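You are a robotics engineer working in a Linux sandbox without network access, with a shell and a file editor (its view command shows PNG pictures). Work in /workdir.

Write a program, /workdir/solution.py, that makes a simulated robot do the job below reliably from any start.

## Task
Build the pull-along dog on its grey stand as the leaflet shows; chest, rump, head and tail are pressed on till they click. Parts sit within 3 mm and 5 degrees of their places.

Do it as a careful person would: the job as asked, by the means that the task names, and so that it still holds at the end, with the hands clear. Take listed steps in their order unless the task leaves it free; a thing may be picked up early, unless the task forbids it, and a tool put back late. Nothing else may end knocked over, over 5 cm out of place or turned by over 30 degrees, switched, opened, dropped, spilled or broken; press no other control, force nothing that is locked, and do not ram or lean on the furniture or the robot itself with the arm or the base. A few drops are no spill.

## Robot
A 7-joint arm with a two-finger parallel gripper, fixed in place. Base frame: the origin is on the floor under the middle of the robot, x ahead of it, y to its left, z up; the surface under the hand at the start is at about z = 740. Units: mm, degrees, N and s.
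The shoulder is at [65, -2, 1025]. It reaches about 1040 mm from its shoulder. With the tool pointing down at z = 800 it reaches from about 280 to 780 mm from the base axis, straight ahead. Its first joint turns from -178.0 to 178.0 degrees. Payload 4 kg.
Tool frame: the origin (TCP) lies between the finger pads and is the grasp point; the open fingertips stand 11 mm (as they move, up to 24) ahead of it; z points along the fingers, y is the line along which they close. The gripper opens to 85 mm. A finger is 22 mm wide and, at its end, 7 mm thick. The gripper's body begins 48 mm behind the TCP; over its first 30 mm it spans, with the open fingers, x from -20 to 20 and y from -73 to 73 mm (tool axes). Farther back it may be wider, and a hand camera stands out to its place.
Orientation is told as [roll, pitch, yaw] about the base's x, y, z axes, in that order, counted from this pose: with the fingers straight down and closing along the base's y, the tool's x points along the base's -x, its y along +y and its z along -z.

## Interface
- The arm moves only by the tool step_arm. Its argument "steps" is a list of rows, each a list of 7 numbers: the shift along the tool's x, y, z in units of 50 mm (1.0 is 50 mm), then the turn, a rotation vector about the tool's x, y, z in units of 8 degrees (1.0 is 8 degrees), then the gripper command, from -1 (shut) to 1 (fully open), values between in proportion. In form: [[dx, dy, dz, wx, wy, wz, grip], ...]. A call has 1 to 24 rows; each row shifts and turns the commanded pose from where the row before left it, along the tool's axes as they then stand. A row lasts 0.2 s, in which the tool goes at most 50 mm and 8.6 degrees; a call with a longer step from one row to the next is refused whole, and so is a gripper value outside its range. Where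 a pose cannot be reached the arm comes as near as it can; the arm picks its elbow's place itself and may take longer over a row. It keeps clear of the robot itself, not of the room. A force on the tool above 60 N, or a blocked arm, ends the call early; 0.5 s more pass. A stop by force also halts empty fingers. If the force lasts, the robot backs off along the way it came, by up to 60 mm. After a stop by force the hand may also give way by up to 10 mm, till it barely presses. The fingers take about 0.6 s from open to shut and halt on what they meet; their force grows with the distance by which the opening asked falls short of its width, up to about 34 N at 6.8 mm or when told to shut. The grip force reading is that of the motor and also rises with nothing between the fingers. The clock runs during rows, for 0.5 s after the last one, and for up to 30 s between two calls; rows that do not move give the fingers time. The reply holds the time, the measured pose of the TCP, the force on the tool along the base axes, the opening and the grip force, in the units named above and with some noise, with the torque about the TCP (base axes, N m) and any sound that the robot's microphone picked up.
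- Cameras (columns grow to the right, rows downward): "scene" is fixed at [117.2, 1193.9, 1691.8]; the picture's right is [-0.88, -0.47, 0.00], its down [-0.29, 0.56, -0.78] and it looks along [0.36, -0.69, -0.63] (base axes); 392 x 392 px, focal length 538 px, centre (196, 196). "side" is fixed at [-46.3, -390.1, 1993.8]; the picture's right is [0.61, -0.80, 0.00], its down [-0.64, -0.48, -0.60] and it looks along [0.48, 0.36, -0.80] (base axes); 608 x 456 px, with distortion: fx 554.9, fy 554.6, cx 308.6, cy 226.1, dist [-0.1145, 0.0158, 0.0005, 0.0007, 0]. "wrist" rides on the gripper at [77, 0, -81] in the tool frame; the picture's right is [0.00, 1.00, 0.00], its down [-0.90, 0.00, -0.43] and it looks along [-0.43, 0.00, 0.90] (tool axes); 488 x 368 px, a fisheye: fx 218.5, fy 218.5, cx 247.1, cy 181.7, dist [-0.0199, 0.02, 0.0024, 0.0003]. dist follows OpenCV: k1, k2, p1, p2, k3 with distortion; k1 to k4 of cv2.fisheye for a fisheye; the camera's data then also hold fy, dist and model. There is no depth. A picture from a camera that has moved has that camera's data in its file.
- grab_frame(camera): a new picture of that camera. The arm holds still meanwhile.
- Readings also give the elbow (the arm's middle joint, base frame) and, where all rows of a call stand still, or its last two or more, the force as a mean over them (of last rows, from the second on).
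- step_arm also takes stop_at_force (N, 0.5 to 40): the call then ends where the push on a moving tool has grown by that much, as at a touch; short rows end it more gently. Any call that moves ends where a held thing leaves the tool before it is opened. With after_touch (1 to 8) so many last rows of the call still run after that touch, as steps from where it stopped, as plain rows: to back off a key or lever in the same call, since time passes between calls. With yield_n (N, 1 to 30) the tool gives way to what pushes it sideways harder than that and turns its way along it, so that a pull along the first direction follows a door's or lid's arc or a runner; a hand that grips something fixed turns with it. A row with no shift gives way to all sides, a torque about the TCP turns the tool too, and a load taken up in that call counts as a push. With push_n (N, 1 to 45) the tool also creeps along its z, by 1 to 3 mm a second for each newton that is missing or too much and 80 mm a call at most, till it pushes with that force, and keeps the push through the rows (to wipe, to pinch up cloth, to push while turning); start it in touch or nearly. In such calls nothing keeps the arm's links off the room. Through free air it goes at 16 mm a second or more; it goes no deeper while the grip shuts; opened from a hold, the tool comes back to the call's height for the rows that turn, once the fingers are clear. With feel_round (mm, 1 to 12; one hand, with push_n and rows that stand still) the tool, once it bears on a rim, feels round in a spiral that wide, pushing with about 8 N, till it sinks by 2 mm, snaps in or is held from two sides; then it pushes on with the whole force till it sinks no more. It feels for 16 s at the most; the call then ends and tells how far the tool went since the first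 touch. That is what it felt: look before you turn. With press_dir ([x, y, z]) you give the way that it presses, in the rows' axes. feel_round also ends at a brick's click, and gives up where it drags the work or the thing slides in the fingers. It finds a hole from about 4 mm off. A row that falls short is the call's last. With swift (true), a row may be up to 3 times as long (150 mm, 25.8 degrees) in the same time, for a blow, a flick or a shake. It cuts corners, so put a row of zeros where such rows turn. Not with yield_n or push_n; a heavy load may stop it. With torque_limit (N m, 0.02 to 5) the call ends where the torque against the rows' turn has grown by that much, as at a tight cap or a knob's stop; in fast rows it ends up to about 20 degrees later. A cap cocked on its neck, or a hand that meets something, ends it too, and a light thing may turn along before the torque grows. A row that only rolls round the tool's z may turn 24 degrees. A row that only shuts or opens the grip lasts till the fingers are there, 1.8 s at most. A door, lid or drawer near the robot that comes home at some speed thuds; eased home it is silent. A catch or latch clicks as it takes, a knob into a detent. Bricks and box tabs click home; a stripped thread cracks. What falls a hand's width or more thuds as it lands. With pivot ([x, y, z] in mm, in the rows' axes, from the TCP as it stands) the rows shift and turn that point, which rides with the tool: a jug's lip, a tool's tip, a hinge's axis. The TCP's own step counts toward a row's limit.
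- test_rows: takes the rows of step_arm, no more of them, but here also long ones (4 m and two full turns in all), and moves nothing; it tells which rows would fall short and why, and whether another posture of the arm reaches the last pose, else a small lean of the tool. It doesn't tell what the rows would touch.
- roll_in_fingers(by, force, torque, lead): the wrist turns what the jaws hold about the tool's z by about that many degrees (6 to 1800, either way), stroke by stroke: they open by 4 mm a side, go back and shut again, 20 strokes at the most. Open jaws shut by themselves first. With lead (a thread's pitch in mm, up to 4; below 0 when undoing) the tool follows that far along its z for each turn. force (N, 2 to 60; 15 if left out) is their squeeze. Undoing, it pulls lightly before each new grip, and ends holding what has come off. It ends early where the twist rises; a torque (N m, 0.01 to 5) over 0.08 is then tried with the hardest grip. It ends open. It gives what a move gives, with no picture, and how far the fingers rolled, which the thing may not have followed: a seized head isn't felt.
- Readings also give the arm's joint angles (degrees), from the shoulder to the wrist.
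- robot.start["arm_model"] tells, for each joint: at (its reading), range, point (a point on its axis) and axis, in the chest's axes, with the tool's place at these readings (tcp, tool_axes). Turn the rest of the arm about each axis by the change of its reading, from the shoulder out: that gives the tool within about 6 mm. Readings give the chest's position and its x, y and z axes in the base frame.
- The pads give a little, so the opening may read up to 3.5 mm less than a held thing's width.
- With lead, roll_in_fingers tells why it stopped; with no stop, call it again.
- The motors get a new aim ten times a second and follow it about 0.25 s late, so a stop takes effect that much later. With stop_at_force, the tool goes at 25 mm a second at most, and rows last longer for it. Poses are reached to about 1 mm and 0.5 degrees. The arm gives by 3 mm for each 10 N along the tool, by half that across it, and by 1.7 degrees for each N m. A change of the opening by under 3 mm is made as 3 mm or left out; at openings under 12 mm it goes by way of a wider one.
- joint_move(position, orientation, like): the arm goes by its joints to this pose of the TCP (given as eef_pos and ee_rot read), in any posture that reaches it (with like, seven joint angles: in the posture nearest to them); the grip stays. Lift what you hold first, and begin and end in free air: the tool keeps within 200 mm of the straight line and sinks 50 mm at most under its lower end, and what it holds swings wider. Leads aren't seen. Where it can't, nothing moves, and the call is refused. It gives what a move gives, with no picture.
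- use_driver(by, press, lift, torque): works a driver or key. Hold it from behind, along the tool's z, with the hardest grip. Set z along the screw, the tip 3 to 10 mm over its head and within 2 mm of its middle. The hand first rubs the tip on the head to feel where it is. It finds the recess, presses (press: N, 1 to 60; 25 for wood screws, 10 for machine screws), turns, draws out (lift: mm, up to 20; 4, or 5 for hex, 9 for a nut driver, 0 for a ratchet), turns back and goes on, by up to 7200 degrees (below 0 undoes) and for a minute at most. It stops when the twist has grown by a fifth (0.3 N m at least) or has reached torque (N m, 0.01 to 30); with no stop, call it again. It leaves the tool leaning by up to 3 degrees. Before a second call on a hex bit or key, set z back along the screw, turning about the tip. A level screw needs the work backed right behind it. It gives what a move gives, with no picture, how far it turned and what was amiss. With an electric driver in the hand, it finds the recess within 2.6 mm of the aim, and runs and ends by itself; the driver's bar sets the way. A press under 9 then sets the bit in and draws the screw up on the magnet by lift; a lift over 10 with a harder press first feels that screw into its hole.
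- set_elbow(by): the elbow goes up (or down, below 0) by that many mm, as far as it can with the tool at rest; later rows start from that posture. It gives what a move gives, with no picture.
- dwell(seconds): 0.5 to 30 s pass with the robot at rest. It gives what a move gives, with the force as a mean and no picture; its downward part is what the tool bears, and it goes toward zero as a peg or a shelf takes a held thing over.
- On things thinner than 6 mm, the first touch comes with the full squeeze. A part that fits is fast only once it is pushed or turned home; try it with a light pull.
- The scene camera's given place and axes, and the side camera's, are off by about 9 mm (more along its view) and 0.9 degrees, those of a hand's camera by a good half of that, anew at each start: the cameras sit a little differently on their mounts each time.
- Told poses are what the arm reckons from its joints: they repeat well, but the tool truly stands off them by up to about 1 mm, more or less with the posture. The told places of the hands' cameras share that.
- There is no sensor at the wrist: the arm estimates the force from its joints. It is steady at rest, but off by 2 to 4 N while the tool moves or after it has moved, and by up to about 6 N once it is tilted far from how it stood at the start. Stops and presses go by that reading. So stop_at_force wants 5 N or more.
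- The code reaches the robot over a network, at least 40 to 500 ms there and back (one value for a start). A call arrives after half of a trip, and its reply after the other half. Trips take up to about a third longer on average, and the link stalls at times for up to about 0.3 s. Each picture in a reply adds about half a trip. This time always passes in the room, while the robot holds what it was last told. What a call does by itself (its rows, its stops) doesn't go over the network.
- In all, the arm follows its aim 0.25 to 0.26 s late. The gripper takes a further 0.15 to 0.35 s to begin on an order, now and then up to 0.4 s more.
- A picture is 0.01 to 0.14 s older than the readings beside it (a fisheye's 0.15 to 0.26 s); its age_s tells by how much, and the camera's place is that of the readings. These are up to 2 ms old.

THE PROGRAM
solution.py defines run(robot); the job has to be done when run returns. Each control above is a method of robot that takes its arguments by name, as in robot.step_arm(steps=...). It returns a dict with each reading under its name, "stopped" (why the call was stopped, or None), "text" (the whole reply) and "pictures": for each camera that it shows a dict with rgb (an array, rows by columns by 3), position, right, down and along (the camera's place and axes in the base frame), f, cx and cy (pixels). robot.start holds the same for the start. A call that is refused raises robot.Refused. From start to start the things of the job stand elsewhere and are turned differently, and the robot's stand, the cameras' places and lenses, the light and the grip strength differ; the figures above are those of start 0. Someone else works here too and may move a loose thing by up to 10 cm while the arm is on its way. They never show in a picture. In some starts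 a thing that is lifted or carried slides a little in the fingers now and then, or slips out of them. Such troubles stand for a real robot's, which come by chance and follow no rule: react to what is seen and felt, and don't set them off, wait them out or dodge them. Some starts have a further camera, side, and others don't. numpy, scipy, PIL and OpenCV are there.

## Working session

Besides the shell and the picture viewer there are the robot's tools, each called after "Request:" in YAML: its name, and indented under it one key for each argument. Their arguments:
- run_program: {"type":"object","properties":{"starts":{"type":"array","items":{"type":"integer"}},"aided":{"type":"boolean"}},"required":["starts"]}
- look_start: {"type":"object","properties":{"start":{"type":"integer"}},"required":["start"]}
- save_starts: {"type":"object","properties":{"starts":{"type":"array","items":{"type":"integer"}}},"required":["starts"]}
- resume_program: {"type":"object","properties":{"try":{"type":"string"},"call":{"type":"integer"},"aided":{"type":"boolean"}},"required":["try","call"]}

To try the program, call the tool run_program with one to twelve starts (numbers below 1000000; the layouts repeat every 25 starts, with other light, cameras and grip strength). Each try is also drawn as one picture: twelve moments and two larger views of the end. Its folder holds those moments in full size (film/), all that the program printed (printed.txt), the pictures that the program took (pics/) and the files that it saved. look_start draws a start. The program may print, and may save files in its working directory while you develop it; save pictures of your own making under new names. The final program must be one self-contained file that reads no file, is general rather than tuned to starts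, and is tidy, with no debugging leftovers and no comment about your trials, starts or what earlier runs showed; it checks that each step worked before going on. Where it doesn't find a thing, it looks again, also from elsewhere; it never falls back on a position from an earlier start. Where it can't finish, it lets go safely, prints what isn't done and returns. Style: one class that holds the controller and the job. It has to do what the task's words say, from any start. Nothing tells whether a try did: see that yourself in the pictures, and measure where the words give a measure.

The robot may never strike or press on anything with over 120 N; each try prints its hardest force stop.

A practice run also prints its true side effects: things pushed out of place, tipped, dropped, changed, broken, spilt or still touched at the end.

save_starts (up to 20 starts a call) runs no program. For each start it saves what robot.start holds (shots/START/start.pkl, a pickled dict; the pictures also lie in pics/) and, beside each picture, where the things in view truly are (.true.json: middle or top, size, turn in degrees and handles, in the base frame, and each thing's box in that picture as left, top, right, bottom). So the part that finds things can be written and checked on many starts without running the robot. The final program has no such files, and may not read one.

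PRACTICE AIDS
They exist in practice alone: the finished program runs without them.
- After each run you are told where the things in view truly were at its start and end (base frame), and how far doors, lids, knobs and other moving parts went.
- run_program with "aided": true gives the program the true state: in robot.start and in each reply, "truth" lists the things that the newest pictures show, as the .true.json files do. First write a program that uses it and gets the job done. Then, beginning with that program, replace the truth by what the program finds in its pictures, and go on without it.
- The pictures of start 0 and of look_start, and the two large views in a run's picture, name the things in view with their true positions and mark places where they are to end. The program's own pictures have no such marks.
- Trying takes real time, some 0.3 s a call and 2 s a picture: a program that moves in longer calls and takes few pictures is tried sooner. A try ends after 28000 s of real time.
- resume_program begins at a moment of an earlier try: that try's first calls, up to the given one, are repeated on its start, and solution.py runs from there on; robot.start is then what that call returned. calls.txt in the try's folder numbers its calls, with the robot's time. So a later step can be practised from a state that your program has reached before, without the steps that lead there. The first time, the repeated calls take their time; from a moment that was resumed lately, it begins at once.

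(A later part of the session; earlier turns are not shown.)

```bash
cd /workdir; cat src/c_camera.py src/d_motion.py src/e_vision.py
```

```text
# ---------------------------------------------------------------- pictures

# How each colour looks beside the table's, as (red-green, green-blue, log brightness):
# its looks from full light to deep shade, and the spread round them.
LOOKS = {
    TABLE: ([(0, 0, 0.1), (0.018, 0.012, -0.8)], (0.006, 0.007, 0.12)),
    ORANGE: ([(0.115, 0.06, -0.45), (0.19, 0.125, -0.8), (0.165, 0.105, -1.3)], (0.016, 0.012, 0.15)),
    RED: ([(0.2, 0.02, -0.65), (0.38, 0.025, -0.8), (0.34, 0.03, -1.3)], (0.04, 0.014, 0.17)),
    BLUE: ([(-0.05, -0.14, -0.45), (-0.11, -0.25, -0.9)], (0.018, 0.03, 0.17)),
    WOOD: ([(0.04, 0.033, -0.15), (0.06, 0.063, -0.4), (0.075, 0.07, -1.0)], (0.007, 0.009, 0.12)),
    BROWN: ([(0.03, -0.02, -0.88), (0.085, 0.03, -1.45)], (0.011, 0.013, 0.13)),
    GREY: ([(-0.015, -0.037, -0.6), (-0.006, -0.028, -1.25)], (0.006, 0.008, 0.1)),
    BLACK: ([(-0.012, -0.025, -1.4), (0, -0.01, -2.3)], (0.016, 0.018, 0.15)),
    PAPER: ([(-0.009, -0.026, 0.1), (-0.005, -0.02, -0.35)], (0.005, 0.006, 0.1)),
}


def to_pixels(lens, points):
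    """Pixels of points that are given in the fisheye camera's own frame."""
    r = np.hypot(points[..., 0], points[..., 1]) + 1e-9
    t = np.arctan2(r, points[..., 2])
    k = lens["dist"]
    scale = t * (1 + t ** 2 * (k[0] + t ** 2 * (k[1] + t ** 2 * (k[2] + t ** 2 * k[3])))) / r
    return points[..., :2] * scale[..., None] * (lens["f"], lens["fy"]) + (lens["cx"], lens["cy"])


def to_rays(lens, pixels):
    xy = (pixels - (lens["cx"], lens["cy"])) / (lens["f"], lens["fy"])
    d = np.linalg.norm(xy, axis=-1) + 1e-9
    t, k = d, lens["dist"]
    for _ in range(6):
        t = d / (1 + t ** 2 * (k[0] + t ** 2 * (k[1] + t ** 2 * (k[2] + t ** 2 * k[3]))))
    return np.concatenate([xy * (np.sin(t) / d)[..., None], np.cos(t)[..., None]], axis=-1)


def sample(image, pixels):
    """The image at a two-dimensional array of pixel positions, interpolated."""
    pixels = pixels.astype(np.float32)
    return cv2.remap(image, pixels[..., 0], pixels[..., 1], cv2.INTER_LINEAR)


def colour_shares(balanced):
    """For each pixel of a white-balanced picture, how likely each colour is."""
    soft = cv2.GaussianBlur(balanced, (0, 0), 0.7)
    r, g, b = np.moveaxis(soft, -1, 0)
    total = r + g + b + 0.03
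    look = np.stack([(r - g) / total, (g - b) / total, np.log(total / 3)], axis=-1)
    shares = []
    for colour in sorted(LOOKS):
        looks, spread = map(np.float32, LOOKS[colour])
        least = np.inf
        for a, b in zip(looks / spread, looks[1:] / spread):
            off = look / spread - a
            off -= np.clip(off @ (b - a) / ((b - a) @ (b - a)), 0, 1)[..., None] * (b - a)
            least = np.minimum(least, np.einsum("ijk,ijk->ij", off, off))
        shares.append((1 + least / 6) ** -3 / np.sqrt(spread.prod()))
    shares = np.array(shares) / np.sum(shares, axis=0)
    shade = np.clip((-0.55 - look[..., 2]) / 0.7, 0, 1)
    return np.concatenate([shares, shade[None]]).astype(np.float32)


# ---------------------------------------------------------------- the robot at work

OPEN = 85.0
REGRASP = 12.0  # the cost of putting a part down and taking it anew
BACK_OFF = 55.0  # how far behind a grasp the hand stops to look
LYING = np.array([8, 8, 0.4, 0.3, 0.3, 8.0])  # how far off a pose may be: three shifts, three turns
FREE = np.array([6, 6, 6, 8, 8, 8.0])
SETTLED = np.array([1.5, 1.5, 0.4, 0.2, 0.2, 0.8])
MOUNT = np.array([5, 5, 8, 0.5, 0.5, 0.5])


class DogBuilder:
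    """Controls the arm and builds the dog. A step that goes amiss raises RuntimeError and is tried anew."""

    def __init__(self, robot):
        self.robot = robot
        self.mount = np.eye(4)  # where the wrist camera truly sits, in the frame that is told for it
        self.items = []
        self.load = None
        self.grip = 1.0
        self.clicked = False
        self.setbacks = 0
        self.chance = np.random.default_rng(0)
        self.read(robot.start)

    def find(self, kind):
        return next((item for item in self.items if item.kind == kind), None)

    def forget(self, *gone):
        self.items = [item for item in self.items if item not in gone]

    # ------------------------------------------------------------ moving

    def read(self, reply):
        turn = Rotation.from_euler("xyz", reply["ee_rot"], degrees=True).as_matrix()
        self.tool = pose(reply["eef_pos"], turn @ DOWN)
        self.joints = np.array(reply["joint angles"], float)
        self.gap = reply["finger_gap"]
        self.force = np.array(reply["force"], float)
        self.stopped = reply.get("stopped")
        heard = reply.get("text", "").partition("heard:")[2].split("\n")[0]
        self.clicked |= "snap" in heard or "click" in heard
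        if self.load is not None and not self.clicked and "left the tool" in (self.stopped or ""):
            lost, self.load = self.load, None
            self.forget(lost)
            raise RuntimeError(f"the {lost.kind} slipped out of the fingers")

    def is_at(self, target, shift, turn):
        off = inverse(self.tool) @ target
        return np.linalg.norm(off[:3, 3]) < shift and np.linalg.norm(turn_of(off)) < turn

    def follow(self, waypoints, stride=40.0, **options):
        """Goes through the waypoints in straight rows, till a call is stopped."""
        path = []
        for a, b in zip([self.tool] + waypoints, waypoints):
            count = int(max(np.linalg.norm((b - a)[:3, 3]) / stride, np.linalg.norm(turn_of(inverse(a) @ b)) / 7)) + 1
            path += [between(a, b, (i + 1) / count) for i in range(count)]
        for first in range(0, len(path), 22):
            part = path[first:first + 22]
            steps = [inverse(a) @ b for a, b in zip([self.tool] + part, part)]
            rows = [np.r_[T[:3, 3] / 50, turn_of(T) / 8] for T in steps]
            pieces = int(max(np.linalg.norm(rows[0][:3]), np.linalg.norm(rows[0][3:])) / 0.98) + 1
            if pieces > 3:
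                raise RuntimeError("the arm fell short of its path")
            self.send([rows[0] / pieces] * pieces + rows[1:], **options)
            if self.stopped:
                break

    def send(self, rows, **options):
        steps = [[float(v) for v in row] + [self.grip] for row in rows]
        self.read(self.robot.step_arm(steps=steps, **options))

    def move(self, *waypoints, stride=40.0):
        """A move through free air."""
        self.follow(list(waypoints), stride)
        if self.stopped:
            raise RuntimeError(f"a move was stopped: {self.stopped}")
        self.check_load()

    def set_gap(self, gap):
        self.grip = float(np.clip(2 * gap / OPEN - 1, -1, 1))
        self.send([np.zeros(6)] * 3)

    def check_load(self):
        if self.load is not None and self.gap < self.load.width - 5:
            raise RuntimeError(f"the {self.load.kind} slipped out of the fingers")

    def space_at(self, tool, gap, ignore=(), load=None):
        """How far the hand at this pose, and what it holds, is from everything else."""
        hand = hand_model(round(gap))
        bodies = [(hand[:4], tool, 4), (hand[4:] + WRIST, tool, -3)] + ([(load.model, tool @ load.pose, 4)] if load else [])
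        space = 25.0
        for model, T, leeway in bodies:
            points = apply(T, probes_of(model))
            space = min(space, points[:, 2].min() - TABLE_Z + leeway)
            for item in self.items:
                if space > 0 and not item.held and item not in ignore:
                    reach = np.linalg.norm(np.ptp(corners_of(item.model), axis=0)) / 2 + 25
                    if ((points - middle_of(item)) ** 2).sum(1).min() < reach ** 2:
                        space = min(space, space_between(item.model, item.pose, model, T))
        return space

    def route(self, target, joints, margin):
        """A way to the target that keeps the margin and turns as the joints allow. What is held stays low."""
        def space(tool):
            return self.space_at(tool, max(self.gap, 1), load=self.load)

        def at_height(tool, z):
            return within_reach(shifted(tool, (z - tool[2, 3]) * Z))

        def least_height(tool, z):
            if self.load is not None:
                z = max(z, TABLE_Z + 55 + tool[2, 3] - apply(tool @ self.load.pose, corners_of(self.load.model))[:, 2].min())
            while z < 1200 and (room := space(at_height(tool, z))) < margin:
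                z += max(margin - room, 12)
            return z

        shares = np.linspace(0, 1, int(np.abs(joints - self.joints).max() / 4) + 4)
        swept = [tool_at(self.joints + f * (joints - self.joints)) for f in shares]
        start, end = self.tool[:3, 3] - swept[0][:3, 3], target[:3, 3] - swept[-1][:3, 3]
        swept = [shifted(T, start + f * (end - start)) for T, f in zip(swept, shares)]
        floors = np.full(len(shares), max(self.tool[2, 3], target[2, 3]) if self.load is None else TABLE_Z)
        floors[[0, -1]] = np.maximum(floors[[0, -1]], (self.tool[2, 3], target[2, 3]))
        leaving, arriving = min(space(self.tool) - 2, margin), min(space(target) - 2, margin)
        routes = []
        for pull in (0, 70, 140):
            path = [shifted(T, -pull * np.sin(np.pi * f) ** 0.5 * unit(T[:3, 3] * (1, 1, 0))) for T, f in zip(swept, shares)]
            heights = maximum_filter1d([least_height(T, z) for T, z in zip(path, floors)], 3)
            way = np.cumsum(np.r_[0, np.linalg.norm(np.diff(np.array(path)[:, :2, 3], axis=0), axis=1) + 8])
            heights = (heights - 1.5 * np.abs(way - way[:, None])).max(1)
            path = [at_height(T, z) for T, z in zip(path, heights)]
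            ends = [(space(between(a, b, f)) - wanted) * margin / max(wanted, 4) for f in (0.25, 0.5, 0.75)
                    for a, b, wanted in ((self.tool, path[0], leaving), (path[-1], target, arriving))]
            spare = min(ends + [0.0 if np.isfinite(postures(np.array(path))[1]).all() else -6.0])
            if spare > 4 - margin and heights.max() < 1200:
                routes.append((heights.max() + pull - 30 * spare, path))
            if spare == 0 and heights.max() < max(floors.max(), 930) + 70:
                break
        if not routes:
            raise RuntimeError("there is no free way")
        return min(routes, key=lambda route: route[0])[1]

    def travel(self, target):
        """Takes the hand, and what it holds, over everything in between to the target."""
        joints, strain = (a[0] for a in postures(target[None]))
        if np.isinf(strain):
            raise RuntimeError("a place is out of reach")
        if self.load is None and abs(self.joints[2]) > 28:
            self.straighten()
        self.move(*self.route(target, joints, 18), stride=40 if self.load is None else 24)
        for _ in range(3):
            self.move(target)
            if self.is_at(target, 4, 2.5):
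                return
            self.note("off", (inverse(self.tool) @ target)[:3, 3], self.joints)
        raise RuntimeError("the arm fell short of its aim")

    def straighten(self):
        """Brings the elbow back up, high over the table."""
        side = np.clip(bearing(self.tool[:3, 3]), -45, 45)
        self.move(shifted(self.tool, max(1010 - self.tool[2, 3], 0) * Z))
        home = upright_tool(520 * heading(side) + 1040 * Z, side + (90 if self.joints[6] < 0 else -90))
        angles = Rotation.from_matrix(home[:3, :3] @ DOWN).as_euler("xyz", degrees=True)
        self.read(self.robot.joint_move(position=home[:3, 3].tolist(), orientation=angles.tolist(),
                                        like=postures(home[None])[0][0].tolist()))

    def look(self):
        self.read(self.robot.dwell(seconds=0.5))
        return self.make_view(self.robot.grab_frame(camera="wrist")["pictures"]["wrist"], self.tool, self.gap)

    # ------------------------------------------------------------ fitting models to pictures

    def make_view(self, picture, tool, gap):
        """A wrist picture, balanced on the table's colour, with what is needed to measure in it."""
        hand = thing("hand", np.eye(4), hand_model(round(gap * 4) / 4))
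        hand.held = True
        axes = np.array([picture["right"], picture["down"], picture["along"]], float).T
        told = pose(picture["position"], Rotation.from_matrix(axes).as_matrix())
        view = SimpleNamespace(lens=picture, told=told, tool=tool, gap=gap, hand=hand)
        rgb = picture["rgb"].astype(np.float32)
        rows, columns = rgb.shape[:2]
        pixels = np.stack(np.meshgrid(np.arange(columns), np.arange(rows)), axis=-1).astype(float)
        view.lit = (np.linalg.norm(pixels - (picture["cx"], picture["cy"]), axis=-1) < 232).astype(np.float32)
        view.lit[:3] = view.lit[-3:] = 0
        view.rays = to_rays(picture, pixels[::2, ::2])
        camera = self.camera(view)
        rays = view.rays[::3, ::3].reshape(-1, 3) @ camera[:3, :3].T
        bare = np.isinf(self.trace(view, rays, self.items + [hand])[0]) & self.on_table(camera[:3, 3], rays)
        colours, lit = rgb[::6, ::6].reshape(-1, 3), view.lit[::6, ::6].ravel() > 0
        colours = colours[lit & bare] if (lit & bare).sum() > 50 else colours[lit]
        bright = colours[colours.sum(1) >= np.percentile(colours.sum(1), 40)]
        unclipped = colours[colours.max(1) < 248]
        if len(unclipped) > 30:
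            unclipped = unclipped[unclipped.sum(1) >= np.percentile(unclipped.sum(1), 40)]
        tint = np.median(unit(unclipped if len(unclipped) > 18 else bright), axis=0)
        view.image = rgb / np.maximum(tint * np.median(bright[:, 2]) / tint[2], 1).astype(np.float32)
        view.shares = colour_shares(view.image)
        return view

    def on_table(self, origin, rays):
        """Which rays end on the table, whose extent is known from the stand on it."""
        x, y, _ = (origin + rays * (TABLE_Z - origin[2]) / np.minimum(rays[:, 2:], -1e-3)).T
        stand = self.find("stand")
        if stand is None:
            return (x > 300) & (x < 900) & (np.abs(y) < 560)
        return (np.abs(x - stand.pose[0, 3] - 25) < 385) & (np.abs(y - stand.pose[1, 3] + 15) < 635)

    def camera(self, view):
        return view.told @ self.mount

    @staticmethod
    def placed(item, view):
        return view.tool @ item.pose if item.held else item.pose

    def trace(self, view, rays, scene):
        """What rays from the camera meet first: (distance, colour)."""
        origin = self.camera(view)[:3, 3]
        nearest, colour = np.full(len(rays), np.inf), np.full(len(rays), TABLE)
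        for item in scene:
            back = inverse(self.placed(item, view))
            far, met = cast(apply(back, origin), rays @ back[:3, :3].T, item.model)
            colour = np.where(far < nearest, met, colour)
            nearest = np.minimum(far, nearest)
        return nearest, colour

    def outline(self, view, item, scene):
        """The points of a thing's outline that show in a view, with the colours on either side."""
        camera, T = self.camera(view), self.placed(item, view)
        back = inverse(camera)
        eye = apply(inverse(T), camera[:3, 3])
        rims, inner = [], []
        for s in item.model[:2] if item.kind == "hand" else item.model:
            facing = np.einsum("nki,ni->nk", s.edges[:, 2:], eye - s.edges[:, 0])
            if s.facing is None or s.facing @ unit(eye - s.middle) > 0.3:
                rims.append(s.edges[facing[:, 0] * facing[:, 1] < 0])
                inner += [s.colour] * len(rims[-1])
        rims, inner = np.concatenate(rims), np.array(inner)
        points = apply(T, rims[:, 0])
        far = np.linalg.norm(points - camera[:3, 3], axis=1)
        rays = (points - camera[:3, 3]) / far[:, None]
        along = rims[:, 1] @ T[:3, :3].T
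        outward = unit(np.cross(along, rays))
        outward *= np.sign(np.sum(outward * ((rims[:, 2] + rims[:, 3]) @ T[:3, :3].T), axis=1))[:, None]
        pixels = to_pixels(view.lens, apply(back, points))
        slope = np.stack([to_pixels(view.lens, apply(back, points + 0.1 * d)) - pixels for d in (X, Y, Z)], -1) * 10
        tangent = unit(np.einsum("nij,nj->ni", slope, along))
        normal = tangent[:, ::-1] * (1, -1)
        normal *= np.sign(np.einsum("ni,nij,nj->n", normal, slope, outward))[:, None]
        beside = [unit(rays + outward * px / view.lens["f"]) for px in (0.0, 2.0, -1.5)]
        depth, colour = (a.reshape(3, -1) for a in self.trace(view, np.vstack(beside), scene))
        shows = (depth[0] > far - 1.0) & (colour[1] != inner) & (colour[2] == inner) & (points[:, 2] > TABLE_Z - 3)
        shows &= (depth[1] > far - 6.0) & (sample(view.lit, pixels[None])[0] > 0.9)
        shows &= ~((colour[1] == SHADE) | ((inner == SHADE) & np.isin(colour[1], (TABLE, GREY, BLACK, BROWN))))
        return SimpleNamespace(points=points[shows], pixels=pixels[shows], normal=normal[shows],
                               tangent=tangent[shows], inner=inner[shows], outer=colour[1][shows],
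                               slope=np.einsum("ni,nij->nj", normal, slope)[shows])

    @staticmethod
    def find_edges(view, line, reach):
        """How many pixels outward of each outline point the picture's edge lies, and how clear it is."""
        steps = np.arange(-2 * np.ceil(reach) - 6, 2 * np.ceil(reach) + 7) / 2
        across = line.pixels[:, None] + steps[:, None] * line.normal[:, None]
        profile = np.mean([sample(view.image, across + t * line.tangent[:, None]) for t in (-1, 0, 1)], axis=0)
        shares = np.array([sample(s, across) for s in view.shares])
        shares[GREY] += 0.5 * shares[BLACK]
        shares[BROWN] += 0.5 * shares[BLACK]
        shares[BLACK] = np.maximum(shares[BLACK], shares[SHADE])
        own = shares[line.inner, np.arange(len(across))]
        step = profile[:, 6:-2] - profile[:, 2:-6]
        strength = np.linalg.norm(step + profile[:, 5:-3] - profile[:, 3:-5], axis=-1) / 2
        change = np.maximum(own[:, :-8], own[:, 1:-7]) - np.minimum(own[:, 8:], own[:, 7:-1])
        darker = np.clip(step.mean(-1) / 0.12, 0, 1)
        change = np.where((line.inner == SHADE)[:, None], darker, np.clip(change, 0, 1))
        peak = (strength[:, 1:-1] >= strength[:, :-2]) & (strength[:, 1:-1] >= strength[:, 2:])
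        clear = (np.minimum(strength / 0.12, 1) * np.sqrt(change))[:, 1:-1] * peak
        steps = steps[5:-5]
        best = np.argmax(clear * np.sqrt(strength[:, 1:-1]) / (1 + (steps / reach) ** 2), axis=1)
        n = np.arange(len(best))
        a, b, c = (strength[n, best + k] for k in range(3))
        return steps[best] + 0.25 * np.clip((a - c) / np.minimum(a - 2 * b + c, -1e-6), -1, 1), clear[n, best]

    def fit(self, views, groups, reaches=(6, 4, 2.5, 1.5, 1.5), mount=None):
        """Moves things so that their outlines lie on the edges in the views.

        A group is (things, spread): the things move as one body, and the spread tells how far
        off they may be (three shifts, three turns; in the tool's axes where they are held).
        With `mount`, such a spread for the camera on its mount, the camera is fitted too.
        Gives for each group the share of its outline that was found.
        """
        moving = [item for items, _ in groups for item in items]
        scene = moving + [item for item in self.items if item not in moving]
        spread = np.concatenate([s for _, s in groups] + [mount if mount is not None else np.full(6, 1e-4)])
        moved, found = np.zeros(len(spread)), None
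        for reach in reaches:
            centres = [(tip_ahead(views[0].gap) - 6) * Z if items[0].held else middle_of(items[0]) for items, _ in groups]
            rows, offsets, weights, owners, colours = [], [], [], [], []
            for view in views:
                eye = self.camera(view)
                seen = [(g, item) for g, (items, _) in enumerate(groups) for item in items]
                for g, item in seen + ([(-1, view.hand)] if mount is not None else []):
                    line = self.outline(view, item, scene + [view.hand])
                    if len(line.points) == 0:
                        continue
                    offset, clear = self.find_edges(view, line, reach)
                    row = np.zeros((len(offset), len(spread)))
                    if g >= 0:
                        frame = view.tool if item.held else np.eye(4)
                        arm = line.points - apply(frame, centres[g])
                        row[:, 6 * g:6 * g + 3] = line.slope @ frame[:3, :3]
                        row[:, 6 * g + 3:6 * g + 6] = np.radians(np.cross(arm, line.slope) @ frame[:3, :3])
                    row[:, -6:-3] = -line.slope @ eye[:3, :3]
                    row[:, -3:] = -np.radians(np.cross(line.points - eye[:3, 3], line.slope) @ eye[:3, :3])
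                    rows.append(row), offsets.append(offset), weights.append(clear)
                    owners.append(np.full(len(offset), g)), colours.append(line.inner)
            if not rows:
                return [0.0] * len(groups)
            rows, offsets, weights, owners, colours = map(np.concatenate, (rows, offsets, weights, owners, colours))
            step, prior = np.zeros(len(spread)), spread ** -2.0
            for scale in (reach, reach / 2, reach / 3, reach / 3):
                w = weights / (1 + ((offsets - rows @ step) / scale) ** 2) ** 2 / max(scale, 0.7) ** 2
                step = np.linalg.solve(rows.T @ (rows * w[:, None]) + np.diag(prior),
                                       rows.T @ (w * offsets) - prior * moved)
            moved += step
            for (items, _), centre, s in zip(groups, centres, step.reshape(-1, 6)):
                for item in items:
                    item.pose = pose(centre + s[:3], s[3:]) @ shifted(item.pose, -centre)
            if mount is not None:
                self.mount = self.mount @ pose(step[-6:-3], step[-3:])
            found = np.minimum(weights * 2, 1) * np.exp(-((offsets - rows @ step) / 1.2) ** 2)
        shares = []
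        for g in range(len(groups)):
            mine = owners == g
            parts = [found[mine & (colours == c)] for c in np.unique(colours[mine])]
            worth = [np.sqrt(len(p)) for p in parts]
            shares.append(float(np.average([p.mean() for p in parts], weights=worth)) if mine.sum() > 12 else 0.0)
        return shares
```

```bash
cd /workdir; cat src/f_find.py src/g_plan.py
```

```text
    # ------------------------------------------------------------ finding things

    def blobs(self, views, colour, least):
        """Patches of a colour that nothing known accounts for: (view, ray), the largest first."""
        found = []
        for view in views:
            camera = self.camera(view)
            patch = (view.shares[colour] * view.lit)[::2, ::2] > 0.5
            rays = view.rays[patch] @ camera[:3, :3].T
            met = self.trace(view, rays, self.items + [view.hand])[1]
            patch[patch] = ~np.isin(met, (colour, PAPER, BLACK, SHADE)) & self.on_table(camera[:3, 3], rays)
            patch = cv2.morphologyEx(patch.astype(np.uint8), cv2.MORPH_OPEN, np.ones((2, 2)))
            count, labels = cv2.connectedComponents(patch)
            for label in range(1, count):
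                rays = view.rays[labels == label] @ camera[:3, :3].T
                ray = unit(rays.mean(0))
                cell = 2 * (TABLE_Z + 20 - camera[2, 3]) / ray[2] / view.lens["f"]
                if len(rays) * cell ** 2 > least and self.shows(view, camera[:3, 3] + ray * cell * view.lens["f"] / 2):
                    found.append((len(rays), view, ray))
        return [(view, ray) for _, view, ray in sorted(found, key=lambda blob: -blob[0])]

    def window(self, view, centre, half, count):
        """A square of rays round a place, with how much better each colour explains them than the known things do."""
        camera = self.camera(view)
        origin, toward = camera[:3, 3], unit(centre - camera[:3, 3])
        right = unit(np.cross(camera[:3, 1], toward))
        grid = np.linspace(-half, half, count)
        rays = unit(centre - origin + grid[:, None] * right + grid[:, None, None] * np.cross(toward, right))
        pixels = to_pixels(view.lens, rays @ camera[:3, :3])
        rays = rays.reshape(-1, 3)
        shares = np.array([sample(s, pixels).ravel() for s in view.shares])
        shares[PAPER] = 1 - shares[TABLE]
        shares[BLACK] = shares[SHADE]
        depth, met = self.trace(view, rays, self.items + [view.hand])
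        gains = np.log((0.1 + shares) / (0.1 + shares[met, np.arange(len(met))]))
        gains *= (sample(view.lit, pixels).ravel() > 0.9) & self.on_table(origin, rays) & (met != BLACK)
        distance = np.linalg.norm(centre - origin)
        return SimpleNamespace(origin=origin, rays=rays, gains=gains, shares=shares, depth=depth, distance=distance,
                               pixels=(2 * half / count / distance * view.lens["f"]) ** 2)

    @staticmethod
    def worth(item, windows):
        """How much better the windows are explained with the thing there, and the share of it that shows its colour."""
        back = inverse(item.pose)
        gain, shown, agreed = 0.0, 8.0, 8.0
        for w in windows:
            far, colour = cast(apply(back, w.origin), w.rays @ back[:3, :3].T, item.model)
            front = np.flatnonzero((far < w.depth) & w.gains.any(axis=0))
            gain += w.pixels * w.gains[colour[front], front].sum()
            shown += w.pixels * len(front)
            agreed += w.pixels * w.shares[colour[front], front].sum()
        return gain, agreed / shown

    def guesses(self, kind, view, ray, floor, askew):
        """Things of this kind, in the ways it can lie on a floor, laid over the patch that the ray points at."""
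        model, origin = MODELS[kind], self.camera(view)[:3, 3]
        corners = corners_of(model)
        middle, radius = (corners.min(0) + corners.max(0)) / 2, np.linalg.norm(np.ptp(corners, axis=0)) / 2
        centre = origin + ray * (floor + 20 - origin[2]) / ray[2]
        if kind == "leaflet":
            offsets = box(range(-120, 121, 40), range(-200, 201, 40), [0])
            return [thing(kind, resting(model, Z, centre + by, yaw)) for by in offsets for yaw in range(-20, 21, 10)]
        count, margin = 64, 14
        w = self.window(view, centre, radius * count / (count - 2 * margin), count)
        gains = np.where(w.depth < w.distance, np.maximum(w.gains, 0), w.gains).reshape(-1, count, count).astype(np.float32)
        grid = w.rays.reshape(count, count, 3)
        inner = grid[margin:-margin, margin:-margin]
        ways = list(itertools.product(PARTS[kind].rests if kind in PARTS else [Z], range(0, 360, 15)))
        matches = []
        for up, yaw in ways + list(itertools.product(ALL_WAYS, range(0, 360, 20))) * askew:
            T = resting(model, up, centre, yaw, floor)
            back = inverse(shifted(T, centre - apply(T, middle)))
            colours = cast(apply(back, origin), inner.reshape(-1, 3) @ back[:3, :3].T, model)[1].reshape(inner.shape[:2])
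            score = sum(cv2.matchTemplate(gains[c], np.float32(colours == c), cv2.TM_CCORR)
                        for c in np.unique(colours) if c != TABLE)
            i, j = np.add(np.unravel_index(np.argmax(score), score.shape), count // 2 - margin)
            matches.append((score.max(), T, grid[i - 1, j - 1] + grid[i, j]))
        matches.sort(key=lambda match: -match[0])
        things = []
        for _, T, toward in matches[:60 if askew else 24]:
            for lift in (0, 7, 14, 21, 28, 35, 45) if askew else (0,):
                at = apply(T, middle)
                things.append(thing(kind, shifted(T, origin + toward * (at[2] + lift - origin[2]) / toward[2] - at)))
                things[-1].askew = askew
        return things

    def identify(self, views, guesses, rivals=()):
        """Fits the likeliest guesses, and the rivals, to the views and gives the best, if it is good enough."""
        middles = np.array([middle_of(item) for item in guesses + list(rivals)])
        centre = np.median(middles, axis=0)
        size = max(np.linalg.norm(np.ptp(corners_of(item.model), axis=0)) for item in guesses + list(rivals))
        half = size / 2 + 15 + np.median(np.linalg.norm(middles - centre, axis=1))
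        views = sorted([view for view in views if size > 400 or self.shows(view, centre)],
                       key=lambda view: np.linalg.norm(self.camera(view)[:3, 3] - centre))[:4]
        windows = [self.window(view, centre, half, 90) for view in views]
        chosen = list(rivals)
        for item in sorted(guesses, key=lambda item: -self.worth(item, windows)[0]):
            if len(chosen) < 8 and not any(same_pose(item, other, 12, 25) and angle(item.pose[2, :3], other.pose[2, :3]) < 14
                                           for other in chosen):
                chosen.append(item)
        best, most = None, 0.0
        for item in chosen:
            edges = self.fit(views, [([item], FREE if item.askew else LYING)], (4 + size / 30, 2 + size / 50, 2.5, 1.5))[0]
            gain, agreed = self.worth(item, windows)
            space = min([space_between(item.model, item.pose, other.model, other.pose) for other in self.items
                         if not other.held and (item.kind, other.kind) != ("tail", "block")] + [25])
            score = gain * (2 + edges) * np.exp(min(space + 2, 0) / 10)
            if agreed > 0.42 and edges > 0.25 and score > most:
                best, most, item.edges, item.score = item, score, edges, score
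        return best

    def recognise(self, views, kinds, view, ray, askew, rivals=()):
        """The thing, of one of the kinds, that a ray points at. With `askew` it may also lean, or lie on the dog."""
        origin = self.camera(view)[:3, 3]
        trials = [(TABLE_Z, False, rivals)] + [(TABLE_Z, True, ())] * askew
        for floor in (TABLE_Z + 45, TABLE_Z + 90) if askew else ():
            at = origin + ray * (floor + 20 - origin[2]) / ray[2]
            if any(distance_to(item.model, apply(inverse(item.pose), [at]), 45) < 45 for item in self.items if item.built):
                trials.append((floor, True, ()))
        found = [self.identify(views, [g for kind in kinds for g in self.guesses(kind, view, ray, floor, loosely)], others)
                 for floor, loosely, others in trials]
        best = max(filter(None, found), key=lambda item: item.score * (0.95 if item.askew else 1), default=None)
        return self.identify(views, turned_over(best), [best]) if askew and best is not None and best.askew else best

    def shows(self, view, point, limit=1100):
        """Whether a point lies in the picture, clear of the fingers, and is neither far nor seen at a grazing angle."""
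        camera = self.camera(view)
        pixel, toward = to_pixels(view.lens, apply(inverse(camera), point)), point - camera[:3, 3]
        return (toward @ toward < limit * max(camera[2, 3] - TABLE_Z, 60)
                and sample(view.lit, pixel[None, None])[0, 0] > 0.9
                and np.isinf(self.trace(view, unit(toward)[None], [view.hand])[0][0]))

    def missing(self):
        return [kind for kind, count in COUNTS.items() if sum(item.kind == kind for item in self.items) < count]

    def search(self, views, askew=False):
        """Looks in the views for whatever is missing."""
        for colour in (GREY, PAPER, ORANGE, RED, BLUE, WOOD, BROWN):
            tried = []
            if colour == BROWN and "tail" in self.missing() and (block := self.find("block")):
                item = self.identify(views, [thing("tail", block.pose @ pose((50 * s, 0, 50))) for s in BOTH])
                self.items += [item] if item else []
            while kinds := [kind for kind in self.missing() if MAIN_COLOUR[kind] == colour]:
                fresh = [(view, ray) for view, ray in self.blobs(views, colour, LEAST_PATCH[colour])
                         if not any(view is seen and angle(ray, before) < 2 for seen, before in tried)]
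                if not fresh or len(tried) > 10:
                    break
                tried.append(fresh[0])
                item = self.recognise(views, kinds, *fresh[0], askew)
                if item is not None:
                    self.items.append(item)

    def loose(self, kind=None):
        return [item for item in self.items
                if item.kind in PARTS and kind in (None, item.kind) and not item.built and not item.held]

    def reidentify(self, views, part, askew=False):
        """Finds a part anew where it was thought to be; it stays the same thing if it lies much as before."""
        self.forget(part)
        middle = middle_of(part)
        view = min(views, key=lambda view: np.linalg.norm(self.camera(view)[:3, 3] - middle))
        ray = unit(middle - self.camera(view)[:3, 3])
        found = self.recognise(views, [part.kind], view, ray, askew, [part])
        if found is not None:
            found.views = views
            self.items.append(found)
        return found

    def inspect(self, part):
        """Looks at a part from all sides, allowing for any way that it may lie or lean."""
        views = self.look_round(middle_of(part), 170)
        return self.reidentify(views, part, askew=True) if views else part

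    def presence(self, item, views):
        """How well a thing's colours show where it is thought to be: 1 or more if it seems to be there."""
        middle, known = middle_of(item), self.items
        near = [view for view in views if self.shows(view, middle, 700)]
        size = np.linalg.norm(np.ptp(corners_of(item.model), axis=0))
        self.forget(item)
        agreed = self.worth(item, [self.window(view, middle, size / 2, 40) for view in near])[1]
        self.items = known
        return agreed / LEAST_AGREED[item.kind]

    def review(self, views, known=None):
        """Checks the loose things against new views. Tells whether any has turned up in a new place."""
        before = list(self.items)
        checked = [(item, self.presence(item, views)) for item in self.loose() + [self.find("block")]
                   if item not in (None, known)]
        self.forget(*[item for item, presence in checked if presence < 1])
        self.search(views)
        for item, presence in checked:
            if 0.4 < presence < 1 and item.kind in self.missing():
                self.items.append(item)
        return not all(any(same_pose(item, old, 8, 15) for old in before) for item in self.items)

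    def survey(self, radius=600.0, side=90):
        """Looks over the whole table from above."""
        self.set_gap(OPEN)
        views = []
        for azimuth in sorted((38, 17, -4, -25, -46), reverse=self.tool[1, 3] > 0):
            self.travel(upright_tool(radius * heading(azimuth) + 1020 * Z, azimuth + side))
            views.append(self.look())
        if self.find("stand") is None:
            self.fit(views, [], (20, 14, 8, 4, 2), mount=MOUNT * (1, 1, 1, 0.01, 0.01, 0.01))
        self.review(views)
        return views

    def explore(self):
        """Looks for what is missing from one side after another."""
        for radius, side in ((600, 90), (560, 270), (480, 180)):
            known, views = list(self.items), self.survey(radius, side)
            self.forget(*[item for item in self.loose() if item not in known and item.edges < 0.55])
            known = list(self.items)
            self.search(views, askew=True)
            for item in self.loose():
                if item not in known:
                    self.inspect(item)
            if not set(self.missing()) & set(PARTS):
                break

    def look_round(self, point, distance, yaws=(90, 180, 270)):
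        """Close views of a point from several sides."""
        self.set_gap(OPEN)
        azimuth, views = bearing(point), []
        lean = pose(turn=np.clip((np.hypot(*point[:2]) - 640) / 6, 0, 45) * heading(azimuth - 90))
        for yaw in sorted(yaws, reverse=self.joints[6] > 0):
            for further, tilt in itertools.product((0, 60), (-15, 0, 20)):
                tool = lean @ upright_tool((0, 0, 0), azimuth + yaw) @ pose(turn=tilt * Y)
                tool = shifted(tool, point - apply(tool, CAMERA_PLACE + (distance + further) * CAMERA_AXIS))
                if postures(tool[None])[1][0] < 8 and self.space_at(tool, OPEN) > 20:
                    self.travel(tool)
                    views.append(self.look())
                    break
        return views

    def calibrate(self, views):
        """Fits the stand, and the camera's seat on its mount, to views from all sides."""
        stand = self.find("stand")
        views = views + self.look_round(middle_of(stand), 220)
        if self.fit(views, [([stand], LYING * (1, 1, 0.3, 0.2, 0.2, 1))], (8, 5, 3, 2, 1.5, 1.5), mount=MOUNT)[0] < 0.5:
            self.forget(stand)
            raise RuntimeError("the stand was not seen well")
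        if stand.pose[1, 0] < 0:
            stand.pose = stand.pose @ pose(turn=180 * Z)  # the dog faces the robot's left
        stand.built = True
        for item in self.items:
            if item is not stand:
                self.fit(views, [([item], LYING / 2)], (3, 2))
        return views[-3:]

    # ------------------------------------------------------------ choosing grasps

    def free_spots(self, part):
        """Two roomy places on the table, in easy reach and not far from the part."""
        stand = self.find("stand")
        here = middle_of(part) if not part.held else self.tool[:3, 3]
        spots = np.array([r * heading(a) for r in range(400, 660, 25) for a in range(-56, 57, 3)])
        x, y, _ = (spots - stand.pose[:3, 3]).T
        from_edge = np.minimum(x + 375, 635 - np.abs(y + 15))
        room = np.full(len(spots), np.linalg.norm(np.ptp(corners_of(part.model), axis=0)) / 2 + 90)
        for item in self.items:
            if item is not part:
                apart = cKDTree(apply(item.pose, probes_of(item.model))[:, :2]).query(spots[:, :2])[0]
                room = np.minimum(room, apart - (35 if item is stand else 0))
        merit = room - 0.06 * np.linalg.norm((spots - here)[:, :2], axis=1) - 0.1 * np.abs(np.hypot(*spots.T[:2]) - 510)
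        merit += np.interp(from_edge, (90, 110, 260), (-300, -30, 0))
        first = spots[np.argmax(merit)]
        return first, spots[np.argmax(merit - 99 * (np.linalg.norm(spots - first, axis=1) < 130))]

    def placings(self, part):
        """The poses in which a part can be let go on the table, and those in which it then comes to rest."""
        let_go = [(resting(part.model, up, spot, yaw), then) for spot in self.free_spots(part)
                  for up, then in PARTS[part.kind].placings for yaw in range(0, 360, 20)]
        return [T for T, _ in let_go], [tipped(part.model, T, then) for T, then in let_go]

    @staticmethod
    def grasp_costs(poses, grasps, widths, costs, care=1):
        """What each grasp costs with the part at each pose; `care` weighs a poor grip and a tilted hand."""
        tools = np.reshape(poses, (-1, 1, 4, 4)) @ grasps
        x, y, z, height = np.moveaxis(tools[..., 2, :], -1, 0)
        tilt = np.degrees(np.arccos(np.clip(-z, -1, 1)))
        tips = height + z * tip_ahead(widths) - 9 * np.abs(x) - (widths / 2 + 11) * np.abs(y)
        likely = (tilt < 65) & (tips > TABLE_Z + 1.2)
        likely[likely] = (tools[likely, 2, :3] @ corners_of(WRIST).T).min(1) + height[likely] > TABLE_Z + 5
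        total = np.full(tilt.shape, np.inf)
        total[likely] = postures(tools[likely])[1] + care * (tilt[likely] / 22) ** 2
        return total + care * costs

    def crowding(self, tool, width, part):
        """What it costs to take or leave a part with the hand there: inf where the hand has no room."""
        back, up = tool @ pose(-BACK_OFF * Z), shifted(tool, 40 * Z)
        space = 8.0
        for T, gap in ((tool, width), (tool, width + 8), (tool @ pose(-20 * Z), width + 8),
                       (shifted(tool, 20 * Z), width), (up, width), (back, OPEN)):
            space = min(space, self.space_at(T, min(gap, OPEN), [part]) - (6 if T is back else 0))
            if space < 1:
                return np.inf
        return (8 - space) ** 2 / 8 + postures(np.array([back, up]))[1].max() / 2

    def plan(self, part, goals=None):
        """The next grasp for a part, on its way to one of the goals or else to a free spot; None if there is none.

        The cheapest chain of grasps and placings is checked for room, link by link, till one holds.
        """
        grasps, widths, _ = choice = grasps_of(part.kind)
        let_go, rests = self.placings(part)
        count = len(rests)
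        poses = [rests + [part.pose], let_go + list(goals or [])]  # where it is taken, and where it is left
        taking = self.grasp_costs(poses[0], *choice) + 3 * self.setbacks * self.chance.random(len(grasps))
        leaving = self.grasp_costs(let_go, *choice)
        leaving += [[angle(a[2, :3], b[2, :3]) / 4] for a, b in zip(let_go, rests)]
        if goals:
            leaving = np.vstack([leaving, self.grasp_costs(goals, *choice, care=4)])
        costs, checked, known = (taking, leaving), set(), {}
        for _ in range(1500):
            after = np.r_[np.full(count, np.inf if goals else 0.0), np.zeros(len(leaving) - count)]
            onward = (leaving + after[:, None]).min(0)
            for _ in range(4 if goals else 0):
                after[:count] = REGRASP + (taking[:count] + onward).min(1)
                onward = (leaving + after[:, None]).min(0)
            if np.isinf(taking[count] + onward).all():
                break
            chain, at = [], count
            while not chain or goals and at < count:
                grasp = np.argmin(taking[at] + onward)
                chain += [(0, at, grasp), (1, at := np.argmin(leaving[:, grasp] + after), grasp)]
            if checked.issuperset(chain):
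                _, at, grasp = chain[1]
                return SimpleNamespace(grasp=grasps[grasp], width=widths[grasp], target=poses[1][at],
                                       rest=rests[at] if at < count else None, last=len(chain) == 2)
            for side, at, grasp in set(chain) - checked:
                tool = poses[side][at] @ grasps[grasp]
                key = (tool.round(1) + 0.0).tobytes()
                known[key] = known[key] if key in known else self.crowding(tool, widths[grasp], part)
                costs[side][at, grasp] += known[key]
                checked.add((side, at, grasp))
        return None

    def goal_of(self, number):
        """Where the part of a step belongs, on the dog as far as it is built."""
        _, host, place = STEPS[number]
        built = next((item for item in self.items if item.kind == host and item.built), None)
        return (built.pose if built else self.goal_of([kind for kind, _, _ in STEPS].index(host))) @ place

    def in_the_way(self, number):
        """A loose part that lies where this or a later step goes, or that such a step would shut in."""
        kinds, known = [kind for kind, _, _ in STEPS], self.items
        for item in self.loose():
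            toward = (middle_of(item) - self.goal_of(0)[:3, 3]) * (1, 1, 0)
            if np.linalg.norm(toward) > 220:
                continue
            own = max(n for n, kind in enumerate(kinds) if kind == item.kind)
            ghosts = [thing(kinds[n], self.goal_of(n)) for n in range(number, own)]
            if any(space_between(g.model, g.pose, item.model, item.pose) < 6 for g in ghosts):
                return item
            self.items = [other for other in known if other is item or other not in self.loose()]
            self.items += [thing(g.kind, shifted(g.pose, 6 * unit(toward))) for g in ghosts]
            shut_in = ghosts and self.plan(item) is None
            self.items = known
            if shut_in:
                return item
        return None

    def blocker(self, part, goals):
        """The loose part that most likely keeps the hand from a part or from its goal."""
        def apart(item):
            return min(cKDTree(apply(T, probes_of(part.model))).query(apply(item.pose, probes_of(item.model)))[0].min()
                       for T in (part.pose, goals[0]))

        near = sorted([item for item in self.loose() if item is not part and apart(item) < 90], key=apart)
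        for item in near:
            self.forget(item)
            step = self.plan(part, goals)
            self.items.append(item)
            if step is not None and self.plan(item) is not None:
                return item
        return next((item for item in near if self.plan(item) is not None), None)
```

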